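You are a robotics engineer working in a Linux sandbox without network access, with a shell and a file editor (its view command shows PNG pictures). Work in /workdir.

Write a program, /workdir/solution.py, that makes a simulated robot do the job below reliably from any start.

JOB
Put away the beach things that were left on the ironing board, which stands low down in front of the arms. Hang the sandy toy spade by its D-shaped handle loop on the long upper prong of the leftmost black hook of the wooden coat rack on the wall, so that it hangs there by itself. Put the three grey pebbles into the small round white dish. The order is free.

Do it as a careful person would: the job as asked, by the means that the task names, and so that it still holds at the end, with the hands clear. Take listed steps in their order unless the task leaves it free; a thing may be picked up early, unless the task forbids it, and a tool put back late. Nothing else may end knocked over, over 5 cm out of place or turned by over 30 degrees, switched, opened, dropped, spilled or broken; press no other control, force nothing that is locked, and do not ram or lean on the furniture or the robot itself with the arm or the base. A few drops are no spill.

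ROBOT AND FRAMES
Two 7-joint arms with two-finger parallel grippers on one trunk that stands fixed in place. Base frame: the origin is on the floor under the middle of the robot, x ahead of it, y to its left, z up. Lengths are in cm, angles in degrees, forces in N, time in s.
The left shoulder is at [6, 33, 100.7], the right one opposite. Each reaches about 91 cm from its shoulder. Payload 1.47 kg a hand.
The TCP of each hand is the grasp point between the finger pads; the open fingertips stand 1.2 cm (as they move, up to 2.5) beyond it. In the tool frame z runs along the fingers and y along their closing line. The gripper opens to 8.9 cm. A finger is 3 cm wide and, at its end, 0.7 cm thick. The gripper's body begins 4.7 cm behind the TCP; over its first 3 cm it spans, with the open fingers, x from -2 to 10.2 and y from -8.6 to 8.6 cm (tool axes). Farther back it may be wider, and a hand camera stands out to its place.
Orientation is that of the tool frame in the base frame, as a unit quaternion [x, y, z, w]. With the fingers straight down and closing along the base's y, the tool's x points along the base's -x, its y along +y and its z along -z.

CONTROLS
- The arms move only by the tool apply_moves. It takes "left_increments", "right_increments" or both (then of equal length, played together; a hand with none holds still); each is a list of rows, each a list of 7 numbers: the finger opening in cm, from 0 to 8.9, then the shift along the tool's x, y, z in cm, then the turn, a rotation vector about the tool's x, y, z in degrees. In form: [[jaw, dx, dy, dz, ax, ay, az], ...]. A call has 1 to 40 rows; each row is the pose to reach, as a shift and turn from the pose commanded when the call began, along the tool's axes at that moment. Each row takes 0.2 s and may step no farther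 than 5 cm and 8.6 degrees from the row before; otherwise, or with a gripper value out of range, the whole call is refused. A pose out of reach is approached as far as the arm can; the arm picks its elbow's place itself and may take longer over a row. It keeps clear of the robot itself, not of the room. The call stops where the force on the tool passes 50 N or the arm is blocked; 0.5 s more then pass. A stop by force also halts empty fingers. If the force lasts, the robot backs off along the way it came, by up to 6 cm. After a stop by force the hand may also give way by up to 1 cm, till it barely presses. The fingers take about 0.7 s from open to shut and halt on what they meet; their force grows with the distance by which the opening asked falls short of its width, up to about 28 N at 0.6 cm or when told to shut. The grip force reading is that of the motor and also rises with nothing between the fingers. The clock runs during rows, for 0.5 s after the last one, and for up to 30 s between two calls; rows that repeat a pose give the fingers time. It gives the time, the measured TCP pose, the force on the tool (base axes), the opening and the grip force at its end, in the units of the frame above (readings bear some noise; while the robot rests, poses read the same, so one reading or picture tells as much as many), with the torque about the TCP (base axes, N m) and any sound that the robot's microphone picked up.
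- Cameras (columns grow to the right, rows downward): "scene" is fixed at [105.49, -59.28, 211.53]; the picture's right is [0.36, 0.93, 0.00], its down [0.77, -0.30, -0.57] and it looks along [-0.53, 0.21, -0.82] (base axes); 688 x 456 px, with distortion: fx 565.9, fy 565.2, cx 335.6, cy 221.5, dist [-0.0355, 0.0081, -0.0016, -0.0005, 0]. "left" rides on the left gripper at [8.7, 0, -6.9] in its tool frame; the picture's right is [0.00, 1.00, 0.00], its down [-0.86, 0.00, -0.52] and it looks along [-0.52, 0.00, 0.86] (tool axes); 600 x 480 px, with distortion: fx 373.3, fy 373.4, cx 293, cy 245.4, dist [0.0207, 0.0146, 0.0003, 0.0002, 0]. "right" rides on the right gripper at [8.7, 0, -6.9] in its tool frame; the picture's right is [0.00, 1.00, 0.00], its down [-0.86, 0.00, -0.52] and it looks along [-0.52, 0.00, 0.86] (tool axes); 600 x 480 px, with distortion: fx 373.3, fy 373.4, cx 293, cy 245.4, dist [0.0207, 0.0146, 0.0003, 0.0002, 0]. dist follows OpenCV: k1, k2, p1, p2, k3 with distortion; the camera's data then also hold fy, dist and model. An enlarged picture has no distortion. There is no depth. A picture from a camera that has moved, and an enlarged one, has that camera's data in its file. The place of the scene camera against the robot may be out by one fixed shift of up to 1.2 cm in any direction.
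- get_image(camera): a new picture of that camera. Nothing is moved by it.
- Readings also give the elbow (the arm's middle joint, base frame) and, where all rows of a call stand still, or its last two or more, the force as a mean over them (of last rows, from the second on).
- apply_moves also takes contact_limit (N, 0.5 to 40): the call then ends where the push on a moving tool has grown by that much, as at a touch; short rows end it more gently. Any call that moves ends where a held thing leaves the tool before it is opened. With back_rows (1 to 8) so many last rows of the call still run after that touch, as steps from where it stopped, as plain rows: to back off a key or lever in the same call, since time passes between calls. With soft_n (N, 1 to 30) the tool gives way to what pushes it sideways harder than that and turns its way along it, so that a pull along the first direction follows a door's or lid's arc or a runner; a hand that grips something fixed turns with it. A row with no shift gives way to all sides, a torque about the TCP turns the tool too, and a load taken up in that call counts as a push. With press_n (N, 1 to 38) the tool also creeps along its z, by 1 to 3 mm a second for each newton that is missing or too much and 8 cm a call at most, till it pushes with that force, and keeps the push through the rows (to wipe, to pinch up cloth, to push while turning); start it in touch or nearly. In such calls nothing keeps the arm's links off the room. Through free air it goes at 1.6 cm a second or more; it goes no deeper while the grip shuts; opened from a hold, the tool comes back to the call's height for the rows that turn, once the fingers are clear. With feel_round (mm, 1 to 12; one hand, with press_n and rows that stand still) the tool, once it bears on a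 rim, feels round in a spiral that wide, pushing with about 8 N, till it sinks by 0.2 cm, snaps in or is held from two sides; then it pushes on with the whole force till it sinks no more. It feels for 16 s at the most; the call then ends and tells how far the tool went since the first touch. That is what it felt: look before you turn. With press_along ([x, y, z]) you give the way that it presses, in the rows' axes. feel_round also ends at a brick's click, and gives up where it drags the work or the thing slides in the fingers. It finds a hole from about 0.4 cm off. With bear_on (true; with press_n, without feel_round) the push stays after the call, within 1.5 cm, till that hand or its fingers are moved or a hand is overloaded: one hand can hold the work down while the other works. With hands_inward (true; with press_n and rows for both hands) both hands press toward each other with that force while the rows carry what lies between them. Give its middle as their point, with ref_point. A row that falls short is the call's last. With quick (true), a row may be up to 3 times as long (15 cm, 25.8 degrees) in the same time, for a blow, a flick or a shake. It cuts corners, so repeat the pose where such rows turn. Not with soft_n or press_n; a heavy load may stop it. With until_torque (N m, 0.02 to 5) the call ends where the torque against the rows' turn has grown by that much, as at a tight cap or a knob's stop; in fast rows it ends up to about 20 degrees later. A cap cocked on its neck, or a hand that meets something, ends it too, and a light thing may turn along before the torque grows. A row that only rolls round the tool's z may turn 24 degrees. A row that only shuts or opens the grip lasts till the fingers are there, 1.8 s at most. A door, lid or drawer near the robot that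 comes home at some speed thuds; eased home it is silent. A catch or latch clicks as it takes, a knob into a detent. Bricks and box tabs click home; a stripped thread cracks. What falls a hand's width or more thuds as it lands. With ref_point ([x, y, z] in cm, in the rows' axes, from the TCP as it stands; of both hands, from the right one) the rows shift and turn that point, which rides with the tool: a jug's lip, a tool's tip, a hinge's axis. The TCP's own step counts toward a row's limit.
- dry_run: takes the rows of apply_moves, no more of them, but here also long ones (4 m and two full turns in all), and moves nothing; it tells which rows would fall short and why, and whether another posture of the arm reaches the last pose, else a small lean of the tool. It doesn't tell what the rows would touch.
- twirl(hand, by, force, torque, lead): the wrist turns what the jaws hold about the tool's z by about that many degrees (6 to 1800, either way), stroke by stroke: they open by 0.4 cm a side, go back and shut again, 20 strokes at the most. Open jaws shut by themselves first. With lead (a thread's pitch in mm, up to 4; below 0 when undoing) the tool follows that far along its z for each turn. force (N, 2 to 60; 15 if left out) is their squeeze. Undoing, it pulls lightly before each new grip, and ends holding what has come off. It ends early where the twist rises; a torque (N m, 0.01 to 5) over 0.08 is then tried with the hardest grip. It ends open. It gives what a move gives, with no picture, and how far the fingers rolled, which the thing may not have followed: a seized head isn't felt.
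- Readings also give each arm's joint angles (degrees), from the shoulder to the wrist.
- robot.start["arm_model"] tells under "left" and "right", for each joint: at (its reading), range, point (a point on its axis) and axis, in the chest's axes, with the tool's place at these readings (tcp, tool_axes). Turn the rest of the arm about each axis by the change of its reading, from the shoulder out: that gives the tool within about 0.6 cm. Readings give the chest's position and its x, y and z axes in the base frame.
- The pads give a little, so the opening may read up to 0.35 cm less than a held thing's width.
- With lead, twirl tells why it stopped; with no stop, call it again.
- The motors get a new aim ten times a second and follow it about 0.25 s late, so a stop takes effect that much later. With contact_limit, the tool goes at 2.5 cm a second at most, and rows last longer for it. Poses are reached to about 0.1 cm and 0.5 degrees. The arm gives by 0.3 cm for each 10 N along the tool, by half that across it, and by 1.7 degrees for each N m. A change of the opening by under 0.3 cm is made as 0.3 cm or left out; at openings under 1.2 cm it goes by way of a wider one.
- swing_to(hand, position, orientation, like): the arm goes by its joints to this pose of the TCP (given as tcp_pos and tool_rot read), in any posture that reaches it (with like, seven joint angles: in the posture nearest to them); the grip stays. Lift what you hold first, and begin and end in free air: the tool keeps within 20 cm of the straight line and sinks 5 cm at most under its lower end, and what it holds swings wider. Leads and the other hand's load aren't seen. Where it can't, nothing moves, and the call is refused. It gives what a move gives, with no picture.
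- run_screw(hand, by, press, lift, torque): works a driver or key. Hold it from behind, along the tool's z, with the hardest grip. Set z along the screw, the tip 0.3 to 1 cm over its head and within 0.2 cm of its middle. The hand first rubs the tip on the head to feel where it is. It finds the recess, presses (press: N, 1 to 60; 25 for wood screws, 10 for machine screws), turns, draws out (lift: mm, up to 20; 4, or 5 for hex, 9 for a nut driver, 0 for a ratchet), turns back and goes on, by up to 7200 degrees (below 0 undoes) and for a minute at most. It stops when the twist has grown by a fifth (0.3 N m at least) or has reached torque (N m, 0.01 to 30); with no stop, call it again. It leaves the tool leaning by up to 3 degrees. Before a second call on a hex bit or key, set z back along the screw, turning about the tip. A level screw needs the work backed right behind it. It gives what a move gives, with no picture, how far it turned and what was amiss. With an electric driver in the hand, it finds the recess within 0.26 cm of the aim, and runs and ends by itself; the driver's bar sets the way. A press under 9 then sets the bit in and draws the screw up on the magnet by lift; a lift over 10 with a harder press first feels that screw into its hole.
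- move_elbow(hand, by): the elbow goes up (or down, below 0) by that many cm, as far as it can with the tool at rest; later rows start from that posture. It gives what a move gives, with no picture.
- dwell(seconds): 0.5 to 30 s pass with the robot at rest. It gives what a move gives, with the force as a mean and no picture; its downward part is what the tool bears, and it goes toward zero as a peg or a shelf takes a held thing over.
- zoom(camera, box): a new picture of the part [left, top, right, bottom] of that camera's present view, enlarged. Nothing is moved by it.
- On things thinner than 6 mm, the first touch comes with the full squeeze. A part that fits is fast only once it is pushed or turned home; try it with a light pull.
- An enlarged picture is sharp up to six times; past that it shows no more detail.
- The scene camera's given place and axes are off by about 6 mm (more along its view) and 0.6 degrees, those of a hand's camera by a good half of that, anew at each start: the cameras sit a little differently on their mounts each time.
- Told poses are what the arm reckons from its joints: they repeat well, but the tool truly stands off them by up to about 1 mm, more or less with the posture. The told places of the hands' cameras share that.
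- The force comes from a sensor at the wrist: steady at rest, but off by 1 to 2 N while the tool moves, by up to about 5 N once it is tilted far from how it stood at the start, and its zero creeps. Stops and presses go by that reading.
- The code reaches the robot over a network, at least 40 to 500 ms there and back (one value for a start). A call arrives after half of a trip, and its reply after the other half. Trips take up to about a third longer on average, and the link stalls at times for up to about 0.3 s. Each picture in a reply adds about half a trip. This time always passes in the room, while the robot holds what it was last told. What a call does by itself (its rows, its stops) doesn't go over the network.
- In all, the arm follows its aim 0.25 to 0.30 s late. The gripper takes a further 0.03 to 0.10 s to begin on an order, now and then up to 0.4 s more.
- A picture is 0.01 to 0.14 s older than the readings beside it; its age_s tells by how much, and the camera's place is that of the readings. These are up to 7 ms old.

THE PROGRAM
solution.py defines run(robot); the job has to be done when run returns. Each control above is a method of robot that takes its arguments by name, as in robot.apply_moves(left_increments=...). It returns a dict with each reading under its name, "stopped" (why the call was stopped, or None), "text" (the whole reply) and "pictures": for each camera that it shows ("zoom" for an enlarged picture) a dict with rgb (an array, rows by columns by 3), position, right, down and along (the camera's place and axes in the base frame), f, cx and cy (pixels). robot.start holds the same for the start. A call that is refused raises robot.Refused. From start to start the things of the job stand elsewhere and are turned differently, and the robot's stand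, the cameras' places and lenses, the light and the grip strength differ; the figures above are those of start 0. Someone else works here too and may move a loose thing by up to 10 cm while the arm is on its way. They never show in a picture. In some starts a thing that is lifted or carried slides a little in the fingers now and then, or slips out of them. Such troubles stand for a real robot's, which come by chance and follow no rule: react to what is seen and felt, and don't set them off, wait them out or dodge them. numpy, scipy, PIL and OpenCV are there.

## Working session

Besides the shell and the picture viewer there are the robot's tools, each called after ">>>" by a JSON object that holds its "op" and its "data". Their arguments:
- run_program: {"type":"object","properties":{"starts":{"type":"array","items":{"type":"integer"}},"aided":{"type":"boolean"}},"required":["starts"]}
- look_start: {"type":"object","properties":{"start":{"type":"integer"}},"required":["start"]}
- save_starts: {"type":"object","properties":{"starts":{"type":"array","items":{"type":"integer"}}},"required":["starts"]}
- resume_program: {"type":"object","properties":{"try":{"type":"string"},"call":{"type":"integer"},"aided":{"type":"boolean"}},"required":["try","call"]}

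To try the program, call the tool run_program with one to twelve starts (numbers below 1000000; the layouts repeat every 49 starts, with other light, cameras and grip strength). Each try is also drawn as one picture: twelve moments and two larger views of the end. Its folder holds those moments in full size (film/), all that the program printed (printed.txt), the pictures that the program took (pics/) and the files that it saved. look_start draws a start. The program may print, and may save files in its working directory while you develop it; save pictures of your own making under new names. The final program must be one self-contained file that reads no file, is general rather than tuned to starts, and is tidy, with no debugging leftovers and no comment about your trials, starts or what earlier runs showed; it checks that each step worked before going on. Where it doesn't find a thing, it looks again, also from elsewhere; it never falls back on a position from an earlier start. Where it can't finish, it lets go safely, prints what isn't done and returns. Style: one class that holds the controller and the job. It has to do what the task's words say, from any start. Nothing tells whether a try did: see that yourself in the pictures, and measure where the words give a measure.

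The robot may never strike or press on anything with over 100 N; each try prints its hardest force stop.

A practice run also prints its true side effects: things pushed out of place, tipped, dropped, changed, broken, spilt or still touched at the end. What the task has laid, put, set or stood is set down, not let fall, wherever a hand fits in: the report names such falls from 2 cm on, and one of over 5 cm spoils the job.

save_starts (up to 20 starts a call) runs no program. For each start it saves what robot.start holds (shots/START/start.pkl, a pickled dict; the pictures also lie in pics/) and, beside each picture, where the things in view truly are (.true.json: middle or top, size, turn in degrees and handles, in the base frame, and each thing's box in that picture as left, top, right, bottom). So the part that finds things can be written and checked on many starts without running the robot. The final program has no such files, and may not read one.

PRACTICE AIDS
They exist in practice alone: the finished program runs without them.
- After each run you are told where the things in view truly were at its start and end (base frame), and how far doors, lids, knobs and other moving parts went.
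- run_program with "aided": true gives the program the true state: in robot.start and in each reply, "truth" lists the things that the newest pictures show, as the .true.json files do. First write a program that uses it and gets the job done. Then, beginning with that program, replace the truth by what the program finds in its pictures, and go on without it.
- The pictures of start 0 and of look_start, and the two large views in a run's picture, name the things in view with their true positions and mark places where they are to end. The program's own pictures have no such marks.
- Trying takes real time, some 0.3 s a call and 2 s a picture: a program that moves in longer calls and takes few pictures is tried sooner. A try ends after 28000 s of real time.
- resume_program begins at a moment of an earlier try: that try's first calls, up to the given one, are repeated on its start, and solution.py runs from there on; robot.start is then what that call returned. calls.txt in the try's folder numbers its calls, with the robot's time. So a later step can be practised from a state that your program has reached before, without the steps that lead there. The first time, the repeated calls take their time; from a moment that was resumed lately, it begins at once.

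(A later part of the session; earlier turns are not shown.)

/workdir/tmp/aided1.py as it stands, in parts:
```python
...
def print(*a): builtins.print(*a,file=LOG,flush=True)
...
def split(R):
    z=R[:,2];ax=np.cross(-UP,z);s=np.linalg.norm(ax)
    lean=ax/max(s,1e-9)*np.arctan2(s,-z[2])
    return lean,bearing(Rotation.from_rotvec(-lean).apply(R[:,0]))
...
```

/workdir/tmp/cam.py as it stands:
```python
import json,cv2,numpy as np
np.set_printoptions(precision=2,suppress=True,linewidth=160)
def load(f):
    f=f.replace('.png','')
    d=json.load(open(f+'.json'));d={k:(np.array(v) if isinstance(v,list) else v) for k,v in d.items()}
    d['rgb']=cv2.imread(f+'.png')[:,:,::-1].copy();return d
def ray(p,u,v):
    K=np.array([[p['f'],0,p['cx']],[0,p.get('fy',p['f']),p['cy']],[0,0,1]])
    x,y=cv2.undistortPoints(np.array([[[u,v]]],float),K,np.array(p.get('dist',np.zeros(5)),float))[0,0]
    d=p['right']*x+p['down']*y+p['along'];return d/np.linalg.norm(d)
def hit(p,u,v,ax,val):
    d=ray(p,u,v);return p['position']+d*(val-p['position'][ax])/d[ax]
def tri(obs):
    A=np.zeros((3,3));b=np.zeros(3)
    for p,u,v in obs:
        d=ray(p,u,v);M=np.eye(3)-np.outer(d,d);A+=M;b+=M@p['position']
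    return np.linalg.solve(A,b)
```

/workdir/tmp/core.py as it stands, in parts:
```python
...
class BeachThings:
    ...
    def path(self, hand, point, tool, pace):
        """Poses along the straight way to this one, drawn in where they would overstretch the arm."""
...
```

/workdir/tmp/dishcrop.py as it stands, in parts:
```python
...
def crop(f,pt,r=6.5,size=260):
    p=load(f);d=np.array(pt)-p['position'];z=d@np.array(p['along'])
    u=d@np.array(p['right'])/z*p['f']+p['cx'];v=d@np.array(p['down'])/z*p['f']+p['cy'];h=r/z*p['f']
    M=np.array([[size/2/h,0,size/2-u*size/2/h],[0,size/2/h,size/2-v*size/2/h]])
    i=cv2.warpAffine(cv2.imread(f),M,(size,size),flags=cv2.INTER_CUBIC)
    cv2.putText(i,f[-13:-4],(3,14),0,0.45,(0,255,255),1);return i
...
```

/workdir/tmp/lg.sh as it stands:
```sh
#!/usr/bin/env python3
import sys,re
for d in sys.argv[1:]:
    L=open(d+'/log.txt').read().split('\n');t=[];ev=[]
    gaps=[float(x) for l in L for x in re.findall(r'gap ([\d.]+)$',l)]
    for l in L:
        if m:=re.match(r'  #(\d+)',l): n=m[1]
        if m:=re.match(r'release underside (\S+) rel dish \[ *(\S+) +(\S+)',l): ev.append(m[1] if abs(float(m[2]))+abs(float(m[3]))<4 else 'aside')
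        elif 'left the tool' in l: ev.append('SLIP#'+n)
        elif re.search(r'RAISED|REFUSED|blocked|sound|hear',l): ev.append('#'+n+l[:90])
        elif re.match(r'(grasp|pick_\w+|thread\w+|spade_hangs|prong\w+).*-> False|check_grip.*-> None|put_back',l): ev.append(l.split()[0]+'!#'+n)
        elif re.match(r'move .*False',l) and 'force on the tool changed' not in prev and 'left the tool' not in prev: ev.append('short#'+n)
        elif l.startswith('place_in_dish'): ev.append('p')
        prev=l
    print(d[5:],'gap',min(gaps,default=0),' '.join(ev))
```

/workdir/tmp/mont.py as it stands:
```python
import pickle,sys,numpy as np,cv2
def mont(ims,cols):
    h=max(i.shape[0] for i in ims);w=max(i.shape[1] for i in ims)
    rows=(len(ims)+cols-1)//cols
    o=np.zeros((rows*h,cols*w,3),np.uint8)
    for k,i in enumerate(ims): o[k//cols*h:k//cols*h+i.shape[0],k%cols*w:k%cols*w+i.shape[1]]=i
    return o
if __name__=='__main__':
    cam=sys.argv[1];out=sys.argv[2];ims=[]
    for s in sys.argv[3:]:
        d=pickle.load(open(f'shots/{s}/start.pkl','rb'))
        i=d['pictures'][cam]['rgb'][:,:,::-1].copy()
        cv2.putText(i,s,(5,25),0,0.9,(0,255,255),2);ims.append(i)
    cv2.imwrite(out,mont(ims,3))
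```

```bash
cd /workdir && cat tmp/footer.py; cat tmp/m.py; cat tmp/dishcrop.py; ls runs/017_start1 runs/017_start1/film
```

```text
# ---- development logging
import time, traceback
np.set_printoptions(precision=2, suppress=True, linewidth=250)
_LOG = open("log.txt", "w")
def _f(x):
    if isinstance(x, SimpleNamespace):
        return "<" + " ".join(f"{k}={_f(v)}" for k, v in vars(x).items() if k in ("point", "quality", "heading", "tilt", "hand", "knob", "facing", "area", "opening", "cost", "fit", "inside") and not hasattr(x, "light")) + ">"
    if isinstance(x, np.ndarray):
        return "R" if x.shape == (3, 3) and abs(np.linalg.det(x) - 1) < .01 else str(x).replace("\n", "") if x.size < 20 else "..."
    if isinstance(x, (float, np.floating)): return "%.2f" % x
    if isinstance(x, (list, tuple)): return "(" + ",".join(map(_f, x)) + ")"
    return "fn" if callable(x) else str(x)
def _log(*a): print(*a, file=_LOG, flush=True)
_N = [0]
_call = BeachThings.call
def _logged_call(self, control, **a):
    _N[0] += 1
    h = a.get("hand") or a.get("camera") or ("left" if "left_increments" in a else "right")
    before = self.pose(h)[0]
    try: r = _call(self, control, **a)
    except Exception as e:
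        _log("  #%d REFUSED" % _N[0], control, e); raise
    s = self.state
    snd = [l for l in r["text"].split("\n") if "sound" in l or "hear" in l]
    if control == "get_image":
        p, T = self.pose(h)
        _log("  #%d look" % _N[0], h, "settle", p - before, "told mount", T.T @ (r["pictures"][h]["position"] - p), snd or "")
    else:
        _log("  #%d %.0fs" % (_N[0], s["time_s"]), control[:5], h, self.pose(h)[0], "q", np.round(s[h + "_joint angles"]).astype(int), "w", s[h + "_width"], "F", s[h + "_force"], (r["stopped"] or "")[:75], snd or "", _gap(self))
    return r
BeachThings.call = _logged_call
def _wrap(name, extra=None):
    fn = getattr(BeachThings, name)
    def w(self, *a, **k):
        t = time.process_time()
        try: r = fn(self, *a, **k)
        except Exception as e:
            _log(name, "RAISED", repr(e)); raise
        if name != "move" or not r:
            _log(name, _f(a), "->", _f(r), _f(extra(self, *a)) if extra else "", "%.1fcpu" % (time.process_time() - t) if name in ("notice",) else "")
        return r
    setattr(BeachThings, name, w)
for _n in "move board_height locate_hooks pick_spade thread_loop spade_hangs prong_in_front pick_pebble dish_attitude set_in_dish set_aside put_back grasp free_spot attempt".split():
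    _wrap(_n) if _n != "prong_in_front" else _wrap(_n)
_wrap("calibrate", lambda s, v: s.mount[v.hand])
_wrap("feel_board", lambda s, h: s.top)
_wrap("outline_board", lambda s, v: (s.top, s.corners.min(0), s.corners.max(0)))
_wrap("notice", lambda s, *v: ("dish", s.dish, "spade", s.spade, s.pebbles))
_wrap("find_hook", lambda s: s.hook)
_wrap("check_grip", lambda s, h: s.load.fit)
_rel = BeachThings.release
def _release(self, hand, opening):
    if self.holds(hand): _log("release underside %.2f" % self.underside(hand), "rel dish", self.dish and (self.pose(hand)[0] + self.pose(hand)[1] @ self.load.inside - self.dish.point))
    return _rel(self, hand, opening)
BeachThings.release = _release
_wrap("place_in_dish", lambda s, *a: s.dish.point)
def _gap(self):
    if not self.hung: return ""
    p, T = self.pose("right"); el = np.array(self.state["right_elbow"]); w = p - 24.7 * T[:, 2]
    arm = np.vstack([np.linspace(self.shoulder["right"], el, 20), np.linspace(el, w, 20), np.linspace(w, p, 10)])
    b = self.hook.knob + [0, -2.6, -1.8]
    sp = np.linspace(b, b + 33.7 * np.array([0, .39, -.92]), 30)
    return "gap %.1f" % np.linalg.norm(arm[:, None] - sp, axis=-1).min()
import sys,cv2,numpy as np
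sys.path.insert(0,'/workdir/tmp')
from mont import mont
out=sys.argv[1];cols=int(sys.argv[2]);sc=float(sys.argv[3]);ims=[]
for f in sys.argv[4:]:
    i=cv2.imread(f)
    if sc!=1:i=cv2.resize(i,None,fx=sc,fy=sc,interpolation=cv2.INTER_AREA)
    t=f.split('/');cv2.putText(i,(t[-3][-9:]+' ' if len(t)>2 else '')+t[-1][:-4],(3,14),0,0.45,(0,255,255),1);ims.append(i)
cv2.imwrite(out,mont(ims,cols))
import sys,cv2,numpy as np,json
sys.path.insert(0,'/workdir/tmp')
from cam import load
from mont import mont
def crop(f,pt,r=6.5,size=260):
    p=load(f);d=np.array(pt)-p['position'];z=d@np.array(p['along'])
    u=d@np.array(p['right'])/z*p['f']+p['cx'];v=d@np.array(p['down'])/z*p['f']+p['cy'];h=r/z*p['f']
    M=np.array([[size/2/h,0,size/2-u*size/2/h],[0,size/2/h,size/2-v*size/2/h]])
    i=cv2.warpAffine(cv2.imread(f),M,(size,size),flags=cv2.INTER_CUBIC)
    cv2.putText(i,f[-13:-4],(3,14),0,0.45,(0,255,255),1);return i
if __name__=='__main__':
    ims=[crop('runs/015_start14/pics/%s.png'%n,(72.2,-25.1,90)) for n in '069_right 080_right 093_right 104_right 116_right 126_right 139_right 136_left'.split()]
    ims+=[crop('runs/015_start8/pics/%s.png'%n,(82.6,6.7,90)) for n in '066_left 080_left 091_left 129_left 139_left 176_left 196_left 198_right'.split()]
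    cv2.imwrite('tmp/o.png',mont(ims,4))
runs/017_start1:
calls.txt
film
film.png
log.txt
pics
printed.txt
solution.py

runs/017_start1/film:
00_0s.png
01_20s.png
02_36s.png
03_58s.png
04_78s.png
05_89s.png
06_108s.png
07_125s.png
08_158s.png
09_186s.png
10_209s.png
11_246s.png
```

>>> {"op": "run_program", "data": {"starts": [1,4,12,29,19,39,16,18]}}

```text
start 1: the program ran to its end; ended at 264 s after 127 calls; force stops 0; side effects: none; picture: runs/018_start1/film.png
truly, at the start (base frame, cm): sand spade middle [50.0, -1.5, 88.7], turned 0.0 degrees; left coat rack hook top [30.0, -59.5, 161.8], turned 180.0 degrees; beach pebble middle [59.7, -4.7, 88.8], turned -143.0 degrees; ramekin middle [69.1, -2.1, 90.0], turned 17.0 degrees; beach pebble middle [75.9, 16.1, 88.8], turned 179.0 degrees; beach pebble middle [74.0, -18.1, 88.8], turned -160.0 degrees; right key safe code wheel middle [43.6, -58.3, 128.5], turned to 0.0 degrees (shut 0.0, open 324.0); key safe door middle [48.0, -58.4, 120.2], turned to -0.0 degrees (shut 0.0, open 95.0); middle key safe code wheel middle [48.0, -58.3, 128.5], turned to 0.0 degrees (shut 0.0, open 324.0); left key safe code wheel middle [52.4, -58.3, 128.5], turned to 0.0 degrees (shut 0.0, open 324.0)
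truly, at the end (base frame, cm): sand spade middle [30.1, -53.7, 148.0], turned -2.0 degrees; left coat rack hook top [30.0, -59.5, 161.8], turned 180.0 degrees; beach pebble middle [70.9, -2.1, 91.4], turned -177.0 degrees; ramekin middle [69.3, -2.2, 90.0], turned 17.0 degrees; beach pebble middle [67.5, -1.7, 90.0], turned -161.0 degrees; beach pebble middle [70.4, -2.1, 89.4], turned -167.0 degrees; right key safe code wheel middle [43.6, -58.3, 128.5], turned to 0.0 degrees (shut 0.0, open 324.0); key safe door middle [48.0, -58.4, 120.2], turned to -0.0 degrees (shut 0.0, open 95.0); middle key safe code wheel middle [48.0, -58.3, 128.5], turned to 0.0 degrees (shut 0.0, open 324.0); left key safe code wheel middle [52.4, -58.3, 128.5], turned to 0.0 degrees (shut 0.0, open 324.0)
truly, parts that move: right key safe code wheel turns from 0 (shut) to 324 (open) degrees: 0 at the start, 0 to 0 on the way, 0 at the end; key safe door turns from 0 (shut) to 95 (open) degrees: -0 at the start, -0 to -0 on the way, -0 at the end; middle key safe code wheel turns from 0 (shut) to 324 (open) degrees: 0 at the start, 0 to 0 on the way, 0 at the end; left key safe code wheel turns from 0 (shut) to 324 (open) degrees: 0 at the start, 0 to 0 on the way, 0 at the end; fuse box cover turns from 0 (shut) to 100 (open) degrees: -0 at the start, -0 to -0 on the way, -0 at the end; fuse box main breaker turns from -28 (shut) to 28 (open) degrees: 28 at the start, 28 to 28 on the way, 28 at the end
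The spade hangs on the leftmost hook and the pebbles are in the dish.

start 4: the program ran to its end; ended at 231 s after 110 calls; force stops 0; side effects: none; picture: runs/018_start4/film.png
truly, at the start (base frame, cm): sand spade middle [60.0, -1.5, 88.7], turned 0.0 degrees; left coat rack hook top [40.0, -59.5, 161.8], turned 180.0 degrees; beach pebble middle [84.2, -5.0, 88.8], turned 63.0 degrees; ramekin middle [72.2, 9.2, 90.0], turned -83.0 degrees; beach pebble middle [54.5, 25.1, 88.8], turned 82.0 degrees; beach pebble middle [73.5, -20.0, 88.8], turned 160.0 degrees; right key safe code wheel middle [53.6, -58.3, 128.5], turned to 0.0 degrees (shut 0.0, open 324.0); key safe door middle [58.0, -58.4, 120.2], turned to -0.0 degrees (shut 0.0, open 95.0); middle key safe code wheel middle [58.0, -58.3, 128.5], turned to 0.0 degrees (shut 0.0, open 324.0); spare key middle [56.4, -61.8, 116.1], turned -90.0 degrees; shoe dryer wall switch middle [31.4, -63.6, 99.7], turned to 7.0 degrees (shut -7.0, open 7.0); left key safe code wheel middle [62.4, -58.3, 128.5], turned to 0.0 degrees (shut 0.0, open 324.0)
truly, at the end (base frame, cm): sand spade middle [39.9, -53.2, 148.1], turned -1.0 degrees; left coat rack hook top [40.0, -59.5, 161.8], turned 180.0 degrees; beach pebble middle [73.7, 9.6, 91.1], turned 58.0 degrees; ramekin middle [72.2, 9.0, 90.0], turned -83.0 degrees; beach pebble middle [73.7, 9.3, 89.4], turned -174.0 degrees; beach pebble middle [70.9, 8.1, 89.9], turned -175.0 degrees; right key safe code wheel middle [53.6, -58.3, 128.5], turned to 0.0 degrees (shut 0.0, open 324.0); key safe door middle [58.0, -58.4, 120.2], turned to -0.0 degrees (shut 0.0, open 95.0); middle key safe code wheel middle [58.0, -58.3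, 128.5], turned to 0.0 degrees (shut 0.0, open 324.0); spare key middle [56.4, -61.8, 116.1], turned -90.0 degrees; left key safe code wheel middle [62.4, -58.3, 128.5], turned to 0.0 degrees (shut 0.0, open 324.0); shoe dryer wall switch middle [31.4, -63.6, 99.7], turned to 7.0 degrees (shut -7.0, open 7.0)
truly, parts that move: right key safe code wheel turns from 0 (shut) to 324 (open) degrees: 0 at the start, 0 to 0 on the way, 0 at the end; key safe door turns from 0 (shut) to 95 (open) degrees: -0 at the start, -0 to -0 on the way, -0 at the end; middle key safe code wheel turns from 0 (shut) to 324 (open) degrees: 0 at the start, 0 to 0 on the way, 0 at the end; shoe dryer wall switch turns from -7 (shut) to 7 (open) degrees: 7 at the start, 7 to 7 on the way, 7 at the end; left key safe code wheel turns from 0 (shut) to 324 (open) degrees: 0 at the start, 0 to 0 on the way, 0 at the end
The spade hangs on the leftmost hook and the pebbles are in the dish.

start 12: the program ran to its end; ended at 333 s after 147 calls; force stops 0; side effects: none; picture: runs/018_start12/film.png
truly, at the start (base frame, cm): sand spade middle [60.0, -1.5, 88.7], turned 0.0 degrees; left coat rack hook top [40.0, -59.5, 161.8], turned 180.0 degrees; beach pebble middle [74.5, -12.8, 88.8], turned -94.0 degrees; ramekin middle [83.2, 12.2, 90.0], turned -128.0 degrees; beach pebble middle [57.3, 29.1, 88.8], turned -164.0 degrees; beach pebble middle [83.3, -12.4, 88.8], turned -177.0 degrees; right key safe code wheel middle [53.6, -58.3, 128.5], turned to 0.0 degrees (shut 0.0, open 324.0); key safe door middle [58.0, -58.4, 120.2], turned to -0.0 degrees (shut 0.0, open 95.0); middle key safe code wheel middle [58.0, -58.3, 128.5], turned to 0.0 degrees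 (shut 0.0, open 324.0); spare key middle [56.4, -61.8, 116.1], turned -90.0 degrees; shoe dryer wall switch middle [31.4, -63.6, 99.7], turned to 7.0 degrees (shut -7.0, open 7.0); left key safe code wheel middle [62.4, -58.3, 128.5], turned to 0.0 degrees (shut 0.0, open 324.0)
truly, at the end (base frame, cm): sand spade middle [40.1, -53.4, 148.1], turned -1.0 degrees; left coat rack hook top [40.0, -59.5, 161.8], turned 180.0 degrees; beach pebble middle [81.4, 12.1, 90.2], turned 159.0 degrees; ramekin middle [83.2, 12.2, 90.0], turned -128.0 degrees; beach pebble middle [84.4, 12.0, 89.4], turned -170.0 degrees; beach pebble middle [84.7, 11.3, 91.3], turned -140.0 degrees; right key safe code wheel middle [53.6, -58.3, 128.5], turned to 0.0 degrees (shut 0.0, open 324.0); key safe door middle [58.0, -58.4, 120.2], turned to -0.0 degrees (shut 0.0, open 95.0); middle key safe code wheel middle [58.0, -58.3, 128.5], turned to 0.0 degrees (shut 0.0, open 324.0); spare key middle [56.4, -61.8, 116.1], turned -90.0 degrees; left key safe code wheel middle [62.4, -58.3, 128.5], turned to 0.0 degrees (shut 0.0, open 324.0); shoe dryer wall switch middle [31.4, -63.6, 99.7], turned to 7.0 degrees (shut -7.0, open 7.0)
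truly, parts that move: right key safe code wheel turns from 0 (shut) to 324 (open) degrees: 0 at the start, 0 to 0 on the way, 0 at the end; key safe door turns from 0 (shut) to 95 (open) degrees: -0 at the start, -0 to -0 on the way, -0 at the end; middle key safe code wheel turns from 0 (shut) to 324 (open) degrees: 0 at the start, 0 to 0 on the way, 0 at the end; shoe dryer wall switch turns from -7 (shut) to 7 (open) degrees: 7 at the start, 7 to 7 on the way, 7 at the end; left key safe code wheel turns from 0 (shut) to 324 (open) degrees: 0 at the start, 0 to 0 on the way, 0 at the end
The spade hangs on the leftmost hook and the pebbles are in the dish.

start 29: the program ran to its end; ended at 349 s after 164 calls; force stops 0; side effects: none; picture: runs/018_start29/film.png
truly, at the start (base frame, cm): sand spade middle [60.0, -1.5, 88.7], turned 0.0 degrees; left coat rack hook top [40.0, -59.5, 161.8], turned 180.0 degrees; beach pebble middle [86.2, -10.8, 88.8], turned 63.0 degrees; ramekin middle [81.6, 8.9, 90.0], turned -167.0 degrees; beach pebble middle [78.5, 23.7, 88.8], turned -115.0 degrees; beach pebble middle [84.7, -21.0, 88.8], turned -85.0 degrees; right key safe code wheel middle [53.6, -58.3, 128.5], turned to 0.0 degrees (shut 0.0, open 324.0); key safe door middle [58.0, -58.4, 120.2], turned to -0.0 degrees (shut 0.0, open 95.0); middle key safe code wheel middle [58.0, -58.3, 128.5], turned to 0.0 degrees (shut 0.0, open 324.0); left key safe code wheel middle [62.4, -58.3, 128.5], turned to 0.0 degrees (shut 0.0, open 324.0)
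truly, at the end (base frame, cm): sand spade middle [40.0, -53.3, 148.1], turned -1.0 degrees; left coat rack hook top [40.0, -59.5, 161.8], turned 180.0 degrees; beach pebble middle [79.6, 8.7, 92.0], turned 157.0 degrees; ramekin middle [81.4, 9.0, 90.0], turned -168.0 degrees; beach pebble middle [82.5, 8.5, 89.4], turned -177.0 degrees; beach pebble middle [79.8, 9.5, 90.2], turned -5.0 degrees; right key safe code wheel middle [53.6, -58.3, 128.5], turned to 0.0 degrees (shut 0.0, open 324.0); key safe door middle [58.0, -58.4, 120.2], turned to -0.0 degrees (shut 0.0, open 95.0); middle key safe code wheel middle [58.0, -58.3, 128.5], turned to 0.0 degrees (shut 0.0, open 324.0); left key safe code wheel middle [62.4, -58.3, 128.5], turned to 0.0 degrees (shut 0.0, open 324.0)
truly, parts that move: right key safe code wheel turns from 0 (shut) to 324 (open) degrees: 0 at the start, 0 to 0 on the way, 0 at the end; key safe door turns from 0 (shut) to 95 (open) degrees: -0 at the start, -0 to -0 on the way, -0 at the end; middle key safe code wheel turns from 0 (shut) to 324 (open) degrees: 0 at the start, 0 to 0 on the way, 0 at the end; left key safe code wheel turns from 0 (shut) to 324 (open) degrees: 0 at the start, 0 to 0 on the way, 0 at the end
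The spade hangs on the leftmost hook and the pebbles are in the dish.

start 19: the program ran to its end; ended at 460 s after 210 calls; force stops 0; side effects: none; picture: runs/018_start19/film.png
truly, at the start (base frame, cm): sand spade middle [60.0, -1.5, 88.7], turned 0.0 degrees; left coat rack hook top [40.0, -59.5, 161.8], turned 180.0 degrees; beach pebble middle [72.8, -9.3, 88.8], turned -79.0 degrees; ramekin middle [80.7, 19.0, 90.0], turned -91.0 degrees; beach pebble middle [85.2, 8.2, 88.8], turned -99.0 degrees; beach pebble middle [86.7, -6.5, 88.8], turned -148.0 degrees; right key safe code wheel middle [53.6, -58.3, 128.5], turned to 0.0 degrees (shut 0.0, open 324.0); key safe door middle [58.0, -58.4, 120.2], turned to -0.0 degrees (shut 0.0, open 95.0); middle key safe code wheel middle [58.0, -58.3, 128.5], turned to 0.0 degrees (shut 0.0, open 324.0); left key safe code wheel middle [62.4, -58.3, 128.5], turned to 0.0 degrees (shut 0.0, open 324.0)
truly, at the end (base frame, cm): sand spade middle [40.1, -53.3, 148.1], turned -6.0 degrees; left coat rack hook top [40.0, -59.5, 161.8], turned 180.0 degrees; beach pebble middle [80.8, 18.7, 89.4], turned -7.0 degrees; ramekin middle [80.6, 18.7, 90.0], turned -89.0 degrees; beach pebble middle [79.5, 17.9, 90.9], turned -121.0 degrees; beach pebble middle [79.7, 19.0, 92.5], turned -177.0 degrees; right key safe code wheel middle [53.6, -58.3, 128.5], turned to 0.0 degrees (shut 0.0, open 324.0); key safe door middle [58.0, -58.4, 120.2], turned to -0.0 degrees (shut 0.0, open 95.0); middle key safe code wheel middle [58.0, -58.3, 128.5], turned to 0.0 degrees (shut 0.0, open 324.0); left key safe code wheel middle [62.4, -58.3, 128.5], turned to 0.0 degrees (shut 0.0, open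 324.0)
truly, parts that move: right key safe code wheel turns from 0 (shut) to 324 (open) degrees: 0 at the start, 0 to 0 on the way, 0 at the end; key safe door turns from 0 (shut) to 95 (open) degrees: -0 at the start, -0 to -0 on the way, -0 at the end; middle key safe code wheel turns from 0 (shut) to 324 (open) degrees: 0 at the start, 0 to 0 on the way, 0 at the end; left key safe code wheel turns from 0 (shut) to 324 (open) degrees: 0 at the start, 0 to 0 on the way, 0 at the end
The spade hangs on the leftmost hook and the pebbles are in the dish.

start 39: the program ran to its end; ended at 310 s after 141 calls; force stops 0; side effects: none; picture: runs/018_start39/film.png
truly, at the start (base frame, cm): sand spade middle [55.0, -1.5, 88.7], turned 0.0 degrees; left coat rack hook top [35.0, -59.5, 161.8], turned 180.0 degrees; beach pebble middle [74.5, 0.1, 88.8], turned 89.0 degrees; ramekin middle [74.1, 21.8, 90.0], turned -72.0 degrees; beach pebble middle [80.3, -1.9, 88.8], turned -134.0 degrees; beach pebble middle [70.0, -21.0, 88.8], turned -114.0 degrees; right key safe code wheel middle [48.6, -58.3, 128.5], turned to 0.0 degrees (shut 0.0, open 324.0); key safe door middle [53.0, -58.4, 120.2], turned to -0.0 degrees (shut 0.0, open 95.0); middle key safe code wheel middle [53.0, -58.3, 128.5], turned to 0.0 degrees (shut 0.0, open 324.0); left key safe code wheel middle [57.4, -58.3, 128.5], turned to 0.0 degrees (shut 0.0, open 324.0)
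truly, at the end (base frame, cm): sand spade middle [35.3, -53.2, 148.1], turned -4.0 degrees; left coat rack hook top [35.0, -59.5, 161.8], turned 180.0 degrees; beach pebble middle [75.0, 21.8, 89.4], turned 157.0 degrees; ramekin middle [74.3, 21.7, 90.0], turned -73.0 degrees; beach pebble middle [75.0, 23.3, 90.7], turned -117.0 degrees; beach pebble middle [72.2, 21.3, 89.9], turned -107.0 degrees; right key safe code wheel middle [48.6, -58.3, 128.5], turned to 0.0 degrees (shut 0.0, open 324.0); middle key safe code wheel middle [53.0, -58.3, 128.5], turned to 0.0 degrees (shut 0.0, open 324.0); key safe door middle [53.0, -58.4, 120.2], turned to -0.0 degrees (shut 0.0, open 95.0); left key safe code wheel middle [57.4, -58.3, 128.5], turned to 0.0 degrees (shut 0.0, open 324.0)
truly, parts that move: right key safe code wheel turns from 0 (shut) to 324 (open) degrees: 0 at the start, 0 to 0 on the way, 0 at the end; key safe door turns from 0 (shut) to 95 (open) degrees: -0 at the start, -0 to -0 on the way, -0 at the end; middle key safe code wheel turns from 0 (shut) to 324 (open) degrees: 0 at the start, 0 to 0 on the way, 0 at the end; left key safe code wheel turns from 0 (shut) to 324 (open) degrees: 0 at the start, 0 to 0 on the way, 0 at the end
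The spade hangs on the leftmost hook and the pebbles are in the dish.

start 16: the program ran to its end; ended at 285 s after 133 calls; force stops 0; side effects: none; picture: runs/018_start16/film.png
truly, at the start (base frame, cm): sand spade middle [60.0, -1.5, 88.7], turned 0.0 degrees; left coat rack hook top [40.0, -59.5, 161.8], turned 180.0 degrees; beach pebble middle [76.2, -10.6, 88.8], turned -58.0 degrees; ramekin middle [80.3, 15.8, 90.0], turned 55.0 degrees; beach pebble middle [69.5, 22.8, 88.8], turned -173.0 degrees; beach pebble middle [82.9, -16.7, 88.8], turned -115.0 degrees; right key safe code wheel middle [53.6, -58.3, 128.5], turned to 0.0 degrees (shut 0.0, open 324.0); key safe door middle [58.0, -58.4, 120.2], turned to -0.0 degrees (shut 0.0, open 95.0); middle key safe code wheel middle [58.0, -58.3, 128.5], turned to 0.0 degrees (shut 0.0, open 324.0); left key safe code wheel middle [62.4, -58.3, 128.5], turned to 0.0 degrees (shut 0.0, open 324.0)
truly, at the end (base frame, cm): sand spade middle [40.0, -53.2, 148.1], turned 0.0 degrees; left coat rack hook top [40.0, -59.5, 161.8], turned 180.0 degrees; beach pebble middle [79.1, 16.7, 90.1], turned -27.0 degrees; ramekin middle [80.5, 15.6, 90.0], turned 53.0 degrees; beach pebble middle [81.6, 15.4, 89.4], turned -145.0 degrees; beach pebble middle [81.9, 15.7, 92.2], turned -160.0 degrees; right key safe code wheel middle [53.6, -58.3, 128.5], turned to 0.0 degrees (shut 0.0, open 324.0); key safe door middle [58.0, -58.4, 120.2], turned to -0.0 degrees (shut 0.0, open 95.0); middle key safe code wheel middle [58.0, -58.3, 128.5], turned to 0.0 degrees (shut 0.0, open 324.0); left key safe code wheel middle [62.4, -58.3, 128.5], turned to 0.0 degrees (shut 0.0, open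 324.0)
truly, parts that move: right key safe code wheel turns from 0 (shut) to 324 (open) degrees: 0 at the start, 0 to 0 on the way, 0 at the end; key safe door turns from 0 (shut) to 95 (open) degrees: -0 at the start, -0 to -0 on the way, -0 at the end; middle key safe code wheel turns from 0 (shut) to 324 (open) degrees: 0 at the start, 0 to 0 on the way, 0 at the end; left key safe code wheel turns from 0 (shut) to 324 (open) degrees: 0 at the start, 0 to 0 on the way, 0 at the end
The spade hangs on the leftmost hook and the pebbles are in the dish.

start 18: the program ran to its end; ended at 249 s after 122 calls; force stops 0; side effects: none; picture: runs/018_start18/film.png
truly, at the start (base frame, cm): sand spade middle [55.0, -1.5, 88.7], turned 0.0 degrees; left coat rack hook top [35.0, -59.5, 161.8], turned 180.0 degrees; beach pebble middle [64.7, 2.8, 88.8], turned 138.0 degrees; ramekin middle [75.9, 10.2, 90.0], turned 57.0 degrees; beach pebble middle [67.6, -13.3, 88.8], turned -17.0 degrees; beach pebble middle [73.5, -20.6, 88.8], turned -82.0 degrees; right key safe code wheel middle [48.6, -58.3, 128.5], turned to 0.0 degrees (shut 0.0, open 324.0); key safe door middle [53.0, -58.4, 120.2], turned to -0.0 degrees (shut 0.0, open 95.0); middle key safe code wheel middle [53.0, -58.3, 128.5], turned to 0.0 degrees (shut 0.0, open 324.0); left key safe code wheel middle [57.4, -58.3, 128.5], turned to 0.0 degrees (shut 0.0, open 324.0)
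truly, at the end (base frame, cm): sand spade middle [35.0, -53.3, 148.1], turned -2.0 degrees; left coat rack hook top [35.0, -59.5, 161.8], turned 180.0 degrees; beach pebble middle [77.3, 9.9, 89.4], turned 164.0 degrees; ramekin middle [76.1, 10.2, 90.0], turned 56.0 degrees; beach pebble middle [74.4, 9.3, 90.0], turned -7.0 degrees; beach pebble middle [76.1, 12.3, 90.0], turned -143.0 degrees; right key safe code wheel middle [48.6, -58.3, 128.5], turned to 0.0 degrees (shut 0.0, open 324.0); middle key safe code wheel middle [53.0, -58.3, 128.5], turned to 0.0 degrees (shut 0.0, open 324.0); key safe door middle [53.0, -58.4, 120.2], turned to -0.0 degrees (shut 0.0, open 95.0); left key safe code wheel middle [57.4, -58.3, 128.5], turned to 0.0 degrees (shut 0.0, open 324.0)
truly, parts that move: right key safe code wheel turns from 0 (shut) to 324 (open) degrees: 0 at the start, 0 to 0 on the way, 0 at the end; key safe door turns from 0 (shut) to 95 (open) degrees: -0 at the start, -0 to -0 on the way, -0 at the end; middle key safe code wheel turns from 0 (shut) to 324 (open) degrees: 0 at the start, 0 to 0 on the way, 0 at the end; left key safe code wheel turns from 0 (shut) to 324 (open) degrees: 0 at the start, 0 to 0 on the way, 0 at the end
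The spade hangs on the leftmost hook and the pebbles are in the dish.
```

```bash
cd /workdir && tmp/lg.sh runs/018_start*; cp tmp/core.py tmp/core_v3.py; grep -n "release underside\|place_in_dish\|set_in_dish\|grasp \|left the tool\|dish_attitude" runs/018_start19/log.txt | cut -c1-220
```

```text
018_start1 gap 13.5 p 0.60 SLIP#78 grasp!#80 pick_pebble!#80 p 2.38 p 3.56
018_start12 gap 17.3 p 0.86 aside p 2.16 aside p 3.47
018_start16 gap 16.9 p 0.86 p p 2.64 aside p 3.52
018_start18 gap 15.9 p 0.84 p 2.20 grasp!#97 pick_pebble!#97 p 2.75
018_start19 gap 16.9 SLIP#32 grasp!#34 pick_spade!#34 SLIP#47 grasp!#49 pick_spade!#49 SLIP#61 grasp!#63 pick_spade!#63 p 0.65 grasp!#123 pick_pebble!#123 SLIP#136 grasp!#138 pick_pebble!#138 p 2.14 aside p p p 3.83
018_start29 gap 17.0 grasp!#59 pick_pebble!#59 p 0.87 aside p 1.98 aside p p 3.64
018_start39 gap 16.2 SLIP#32 grasp!#34 pick_spade!#34 p 1.13 aside p 2.27 p 3.42
018_start4 gap 17.2 p 0.89 p 1.90 p 3.22
48:  #32 70s apply right [59.95 -7.55 96.04] q [ 14  50  43  56 -51 108 137] w 0.0 F [0.1, -0.2, -0.5] stopped in row 4 (right hand): the held thing left the tool; the commanded   
52:grasp (right,<point=[60.01 -7.76 90.97] opening=4.80 inside=[-1.39 -0.    1.81] fit=[10.3  0.  30. ]>,1.00,2.30) -> False  
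68:  #47 103s apply right [60.03 -7.87 95.87] q [ 26  43  17  58 -34 100 131] w 0.0 F [-0.2, 0.1, -0.5] stopped in row 4 (right hand): the held thing left the tool; the commanded   
72:grasp (right,<point=[60.06 -7.87 90.97] opening=4.80 inside=[-1.39 -0.    1.81] fit=[10.3  0.  30. ]>,1.00,2.30) -> False  
87:  #61 134s apply right [60.11 -7.97 95.65] q [ 29  43  10  59 -30  98 130] w 0.0 F [0.4, 0.5, -0.4] stopped in row 4 (right hand): the held thing left the tool; the commanded   
91:grasp (right,<point=[60.03 -8.   90.97] opening=4.80 inside=[-1.39 -0.    1.81] fit=[10.3  0.  30. ]>,1.00,2.30) -> False  
107:grasp (right,<point=[60.12 -8.07 90.97] opening=4.80 inside=[-1.39 -0.    1.81] fit=[10.3  0.  30. ]>,1.00,2.30) -> True  
148:grasp (left,<cost=14.92 hand=left heading=-57.44 tilt=30 point=[72.43 -9.12 90.94] opening=5.53 inside=[-0.87  0.    1.9 ]>,1.50,5.20) -> True  
150:dish_attitude (left) -> (-5.88,21)  
154:dish_attitude (left) -> (14.18,24)  
155:place_in_dish (left,14.18,24,1) -> [80.89 18.92 87.96] [80.7  18.87 87.96] 
160:release underside 0.65 rel dish [ 0.19 -0.05  1.55]
163:set_in_dish (left) -> True  
179:grasp (left,<cost=19.21 hand=left heading=-37.21 tilt=39 point=[84.82  8.69 90.87] opening=6.22 inside=[-0.99 -0.    1.78]>,1.50,5.20) -> False  
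195:  #136 302s apply left [77.12 10.73 95.89] q [ 17  49  12  53 -30  66  60] w 0.0 F [0.5, 0.3, -0.3] stopped in row 4 (left hand): the held thing left the tool; the commanded p  gap 17.1
199:grasp (left,<cost=15.94 hand=left heading=27.59 tilt=24 point=[77.18 10.77 90.91] opening=5.87 inside=[-0.79 -0.    1.89]>,1.50,5.20) -> False  
215:grasp (left,<cost=15.20 hand=left heading=31.90 tilt=18 point=[74.77 10.79 90.87] opening=5.88 inside=[-0.73 -0.    1.88]>,1.50,5.20) -> True  
217:dish_attitude (left) -> (-5.95,21)  
221:dish_attitude (left) -> (14.08,24)  
222:place_in_dish (left,14.08,24,-1) -> [79.68 18.47 87.96] [80.85 18.77 87.96] 
226:release underside 2.14 rel dish [-1.17 -0.22  3.04]
229:set_in_dish (left) -> True  
244:grasp (right,<cost=20.54 hand=right heading=23.29 tilt=45 point=[86.13 -6.72 90.85] opening=5.59 inside=[-1.09  0.    1.73]>,1.50,5.20) -> True  
246:dish_attitude (right) -> None  
247:set_in_dish (right) -> False  
256:release underside -0.01 rel dish [-19.53 -18.63   0.89]
274:grasp (left,<cost=13.63 hand=left heading=28.93 tilt=9 point=[60.96 -0.34 90.78] opening=5.60 inside=[-0.02 -0.    1.94]>,1.50,5.20) -> True  
276:dish_attitude (left) -> (-1.11,21)  
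280:dish_attitude (left) -> (-5.96,21)  
281:place_in_dish (left,-5.96,21,1) -> [81.64 18.56 87.96] [80.65 18.67 87.96] 
286:dish_attitude (left) -> (-5.96,21)  
290:dish_attitude (left) -> (14.01,24)  
291:place_in_dish (left,14.01,24,-1) -> [79.77 18.4  87.96] [80.65 18.62 87.96] 
296:dish_attitude (left) -> (14.01,24)  
300:dish_attitude (left) -> (-5.84,21)  
301:place_in_dish (left,-5.84,21,-1) -> [79.7  18.91 87.96] [80.6  18.82 87.96] 
305:release underside 3.83 rel dish [-0.88 -0.01  4.73]
308:set_in_dish (left) -> True  
```

View /workdir/runs/018_start19/film.png

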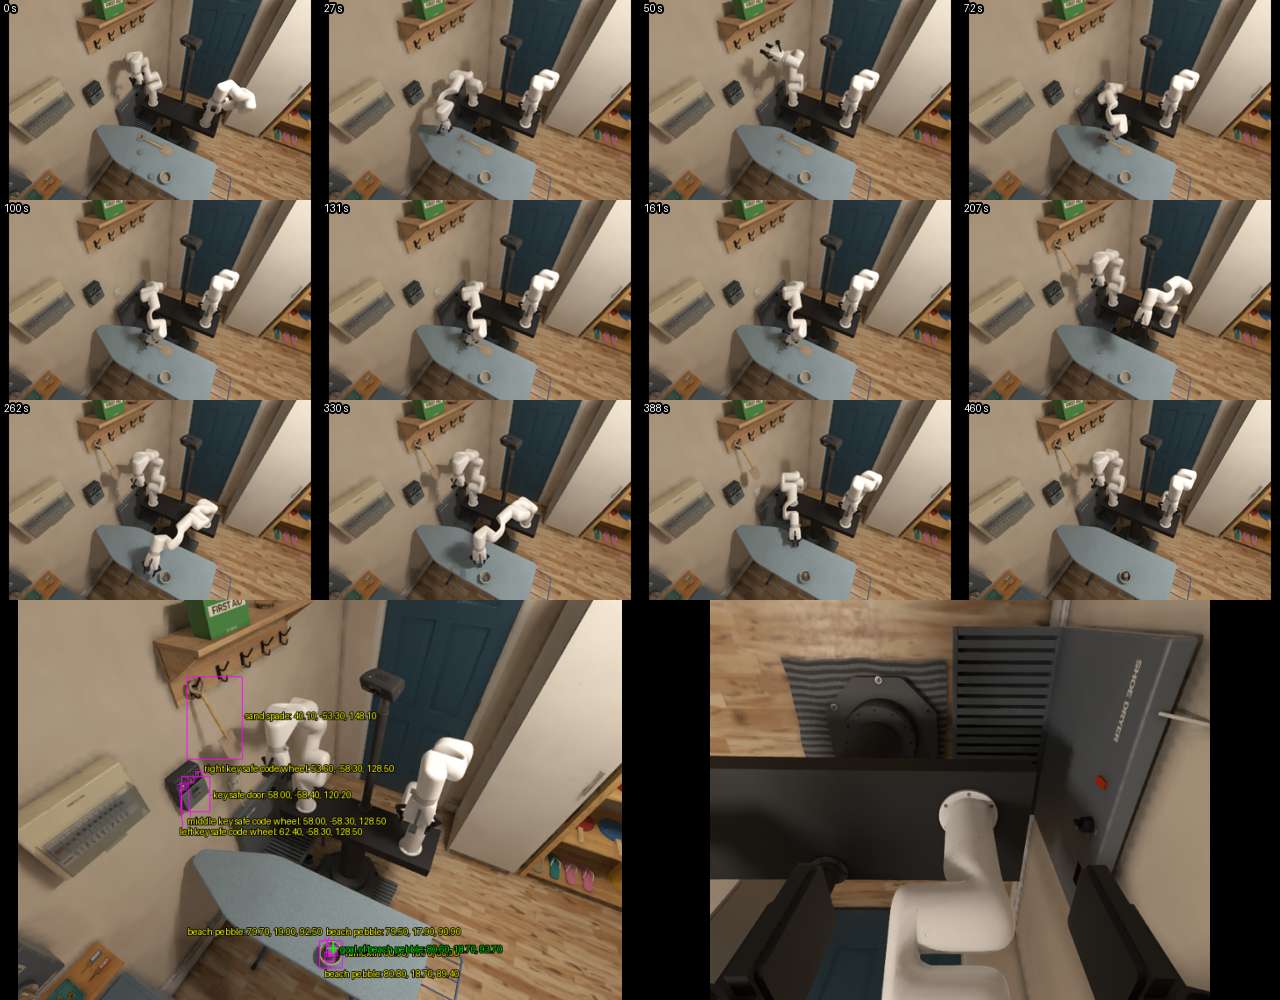

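```bash
cd /workdir && python3 - <<'E'
import json,glob
for s in (0,19,16,29):
    t=json.load(open(glob.glob(f'shots/{s}/pics/*scene.true.json')[0]))
    items=t if isinstance(t,list) else t.get('things',t)
    for i in items:
        if 'pebble' in json.dumps(i) or 'ramekin' in json.dumps(i): print(s,json.dumps(i)[:300])
E
for s in 19 16 29; do echo == $s; grep -n "release underside\|place_in_dish" runs/018_start$s/log.txt | cut -c1-150; ls runs/018_start$s/pics | grep png | tr '\n' ' '; echo; done
```

```text
0 {"name": "beach pebble", "centre": [72.8, -21.9, 88.8], "size": [4.5, 3.4, 1.8], "yaw": 36.0, "tilt": 0, "foot_top_z": [87.9, 89.7], "box": [427, 358, 446, 373]}
0 {"name": "ramekin", "centre": [68.6, 8.9, 90.0], "size": [8.6, 8.2, 4.2], "yaw": 93.0, "tilt": 0, "foot_top_z": [87.9, 92.1], "box": [526, 282, 567, 322]}
0 {"name": "beach pebble", "centre": [48.0, 15.7, 88.8], "size": [4.2, 3.2, 1.8], "yaw": -141.0, "tilt": 0, "foot_top_z": [87.9, 89.7], "box": [516, 224, 531, 237]}
0 {"name": "beach pebble", "centre": [64.3, -22.5, 88.8], "size": [4.6, 3.3, 1.8], "yaw": -152.0, "tilt": 0, "foot_top_z": [87.9, 89.7], "box": [411, 325, 426, 341]}
19 {"name": "beach pebble", "centre": [72.8, -9.3, 88.8], "size": [4.5, 3.4, 1.8], "yaw": -79.0, "tilt": 0, "foot_top_z": [87.9, 89.7], "box": [292, 343, 304, 351]}
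19 {"name": "ramekin", "centre": [80.7, 19.0, 90.0], "size": [8.6, 8.2, 4.2], "yaw": -91.0, "tilt": 0, "foot_top_z": [87.9, 92.1], "box": [344, 389, 370, 420]}
19 {"name": "beach pebble", "centre": [85.2, 8.2, 88.8], "size": [4.2, 3.2, 1.8], "yaw": -99.0, "tilt": 0, "foot_top_z": [87.9, 89.7], "box": [317, 397, 328, 409]}
19 {"name": "beach pebble", "centre": [86.7, -6.5, 88.8], "size": [4.6, 3.3, 1.8], "yaw": -148.0, "tilt": 0, "foot_top_z": [87.9, 89.7], "box": [279, 378, 288, 392]}
16 {"name": "beach pebble", "centre": [76.2, -10.6, 88.8], "size": [4.5, 3.4, 1.8], "yaw": -58.0, "tilt": 0, "foot_top_z": [87.9, 89.7], "box": [284, 344, 297, 354]}
16 {"name": "ramekin", "centre": [80.3, 15.8, 90.0], "size": [8.6, 8.2, 4.2], "yaw": 55.0, "tilt": 0, "foot_top_z": [87.9, 92.1], "box": [342, 377, 369, 409]}
16 {"name": "beach pebble", "centre": [69.5, 22.8, 88.8], "size": [4.2, 3.2, 1.8], "yaw": -173.0, "tilt": 0, "foot_top_z": [87.9, 89.7], "box": [382, 368, 392, 380]}
16 {"name": "beach pebble", "centre": [82.9, -16.7, 88.8], "size": [4.6, 3.3, 1.8], "yaw": -115.0, "tilt": 0, "foot_top_z": [87.9, 89.7], "box": [261, 353, 271, 364]}
29 {"name": "beach pebble", "centre": [86.2, -10.8, 88.8], "size": [4.5, 3.4, 1.8], "yaw": 63.0, "tilt": 0, "foot_top_z": [87.9, 89.7], "box": [243, 333, 253, 344]}
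29 {"name": "ramekin", "centre": [81.6, 8.9, 90.0], "size": [8.6, 8.2, 4.2], "yaw": -167.0, "tilt": 0, "foot_top_z": [87.9, 92.1], "box": [273, 355, 299, 384]}
29 {"name": "beach pebble", "centre": [78.5, 23.7, 88.8], "size": [4.2, 3.2, 1.8], "yaw": -115.0, "tilt": 0, "foot_top_z": [87.9, 89.7], "box": [317, 394, 327, 408]}
29 {"name": "beach pebble", "centre": [84.7, -21.0, 88.8], "size": [4.6, 3.3, 1.8], "yaw": -85.0, "tilt": 0, "foot_top_z": [87.9, 89.7], "box": [234, 313, 243, 323]}
== 19
155:place_in_dish (left,14.18,24,1) -> [80.89 18.92 87.96] [80.7  18.87 87.96] 
160:release underside 0.65 rel dish [ 0.19 -0.05  1.55]
222:place_in_dish (left,14.08,24,-1) -> [79.68 18.47 87.96] [80.85 18.77 87.96] 
226:release underside 2.14 rel dish [-1.17 -0.22  3.04]
256:release underside -0.01 rel dish [-19.53 -18.63   0.89]
281:place_in_dish (left,-5.96,21,1) -> [81.64 18.56 87.96] [80.65 18.67 87.96] 
291:place_in_dish (left,14.01,24,-1) -> [79.77 18.4  87.96] [80.65 18.62 87.96] 
301:place_in_dish (left,-5.84,21,-1) -> [79.7  18.91 87.96] [80.6  18.82 87.96] 
305:release underside 3.83 rel dish [-0.88 -0.01  4.73]
000_left.png 000_right.png 000_scene.png 005_left.png 007_left.png 010_right.png 013_right.png 017_right.png 025_right.png 027_right.png 030_right.png 032_right.png 036_right.png 050_left.png 053_right.png 057_right.png 069_left.png 071_right.png 075_right.png 086_left.png 088_right.png 092_right.png 100_right.png 103_right.png 107_right.png 114_right.png 120_left.png 122_right.png 125_left.png 132_left.png 142_left.png 144_right.png 148_left.png 158_left.png 160_right.png 164_left.png 174_left.png 176_right.png 179_left.png 186_left.png 194_left.png 196_right.png 200_right.png 206_right.png 215_left.png 217_right.png 220_left.png 227_left.png 232_left.png 238_left.png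 245_left.png 247_right.png 
== 16
96:place_in_dish (left,11.93,24,1) -> [81.25 15.91 88.02] [80.37 15.72 88.02] 
101:release underside 0.86 rel dish [0.93 0.13 1.76]
126:place_in_dish (left,6.84,24,-1) -> [79.23 15.47 88.02] [80.52 15.62 88.02] 
136:place_in_dish (left,6.87,24,1) -> [80.62 15.68 88.02] [80.52 15.67 88.02] 
140:release underside 2.64 rel dish [ 0.13 -0.02  3.54]
170:release underside -0.01 rel dish [-21.2  -15.67   0.89]
195:place_in_dish (left,6.75,24,1) -> [81.86 15.67 88.02] [80.57 15.52 88.02] 
199:release underside 3.52 rel dish [1.36 0.07 4.42]
000_left.png 000_right.png 000_scene.png 005_left.png 007_left.png 010_right.png 012_right.png 016_right.png 025_right.png 027_right.png 030_right.png 032_right.png 036_right.png 044_right.png 048_right.png 052_right.png 059_right.png 065_left.png 067_right.png 072_left.png 079_left.png 089_left.png 091_right.png 095_left.png 102_left.png 108_left.png 116_left.png 119_right.png 122_right.png 129_right.png 138_left.png 141_right.png 144_left.png 151_left.png 159_left.png 161_right.png 
== 29
112:place_in_dish (left,-3.22,30,1) -> [82.34  8.94 87.98] [81.54  8.99 87.98] 
117:release underside 0.87 rel dish [ 0.84 -0.03  1.77]
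147:release underside -0.00 rel dish [-20.41  -9.05   0.9 ]
172:place_in_dish (left,-3.18,30,-1) -> [80.39  9.1  87.98] [81.59  9.04 87.98] 
176:release underside 1.98 rel dish [-1.18  0.09  2.88]
206:release underside 0.05 rel dish [-20.24  -9.3    0.95]
231:place_in_dish (left,-3.10,30,1) -> [82.84  9.06 87.98] [81.44  9.14 87.98] 
241:place_in_dish (left,1.95,30,-1) -> [80.04  9.14 87.98] [81.34  9.19 87.98] 
245:release underside 3.64 rel dish [-1.23 -0.05  4.54]
000_left.png 000_right.png 000_scene.png 005_left.png 008_left.png 010_right.png 013_right.png 017_right.png 025_right.png 027_right.png 030_right.png 032_right.png 036_right.png 045_right.png 048_right.png 052_right.png 059_right.png 065_left.png 068_right.png 072_left.png 082_left.png 084_right.png 088_left.png 095_left.png 106_left.png 108_right.png 112_right.png 119_right.png 128_left.png 130_right.png 134_left.png 141_left.png 149_left.png 151_right.png 155_right.png 162_right.png 171_left.png 173_right.png 176_left.png 183_left.png 188_left.png 196_left.png 198_right.png 
```

```bash
cd /workdir && python3 - <<'E'
import sys; sys.path.insert(0,'tmp')
from dishcrop import *
ims=[crop('runs/018_start19/pics/%s.png'%n,(80.7,18.8,90)) for n in '132_left 186_left 220_left 227_left 245_left'.split()]
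ims+=[crop('runs/018_start16/pics/%s.png'%n,(80.4,15.7,90)) for n in '079_left 102_left 108_left 151_left 159_left'.split()]
ims+=[crop('runs/018_start29/pics/%s.png'%n,(81.5,9,90)) for n in '095_left 141_left 183_left 188_left 196_left'.split()]
cv2.imwrite('tmp/o.png',mont(ims,5))
E
python3 -c "
import cv2
i=cv2.imread('/workdir/runs/018_start19/film.png')[910:990,180:520];cv2.imwrite('/workdir/tmp/o2.png',cv2.resize(i,None,fx=3.5,fy=3.5,interpolation=cv2.INTER_CUBIC))"; pip list 2>/dev/null | head -40
```

```text
(no output)
```

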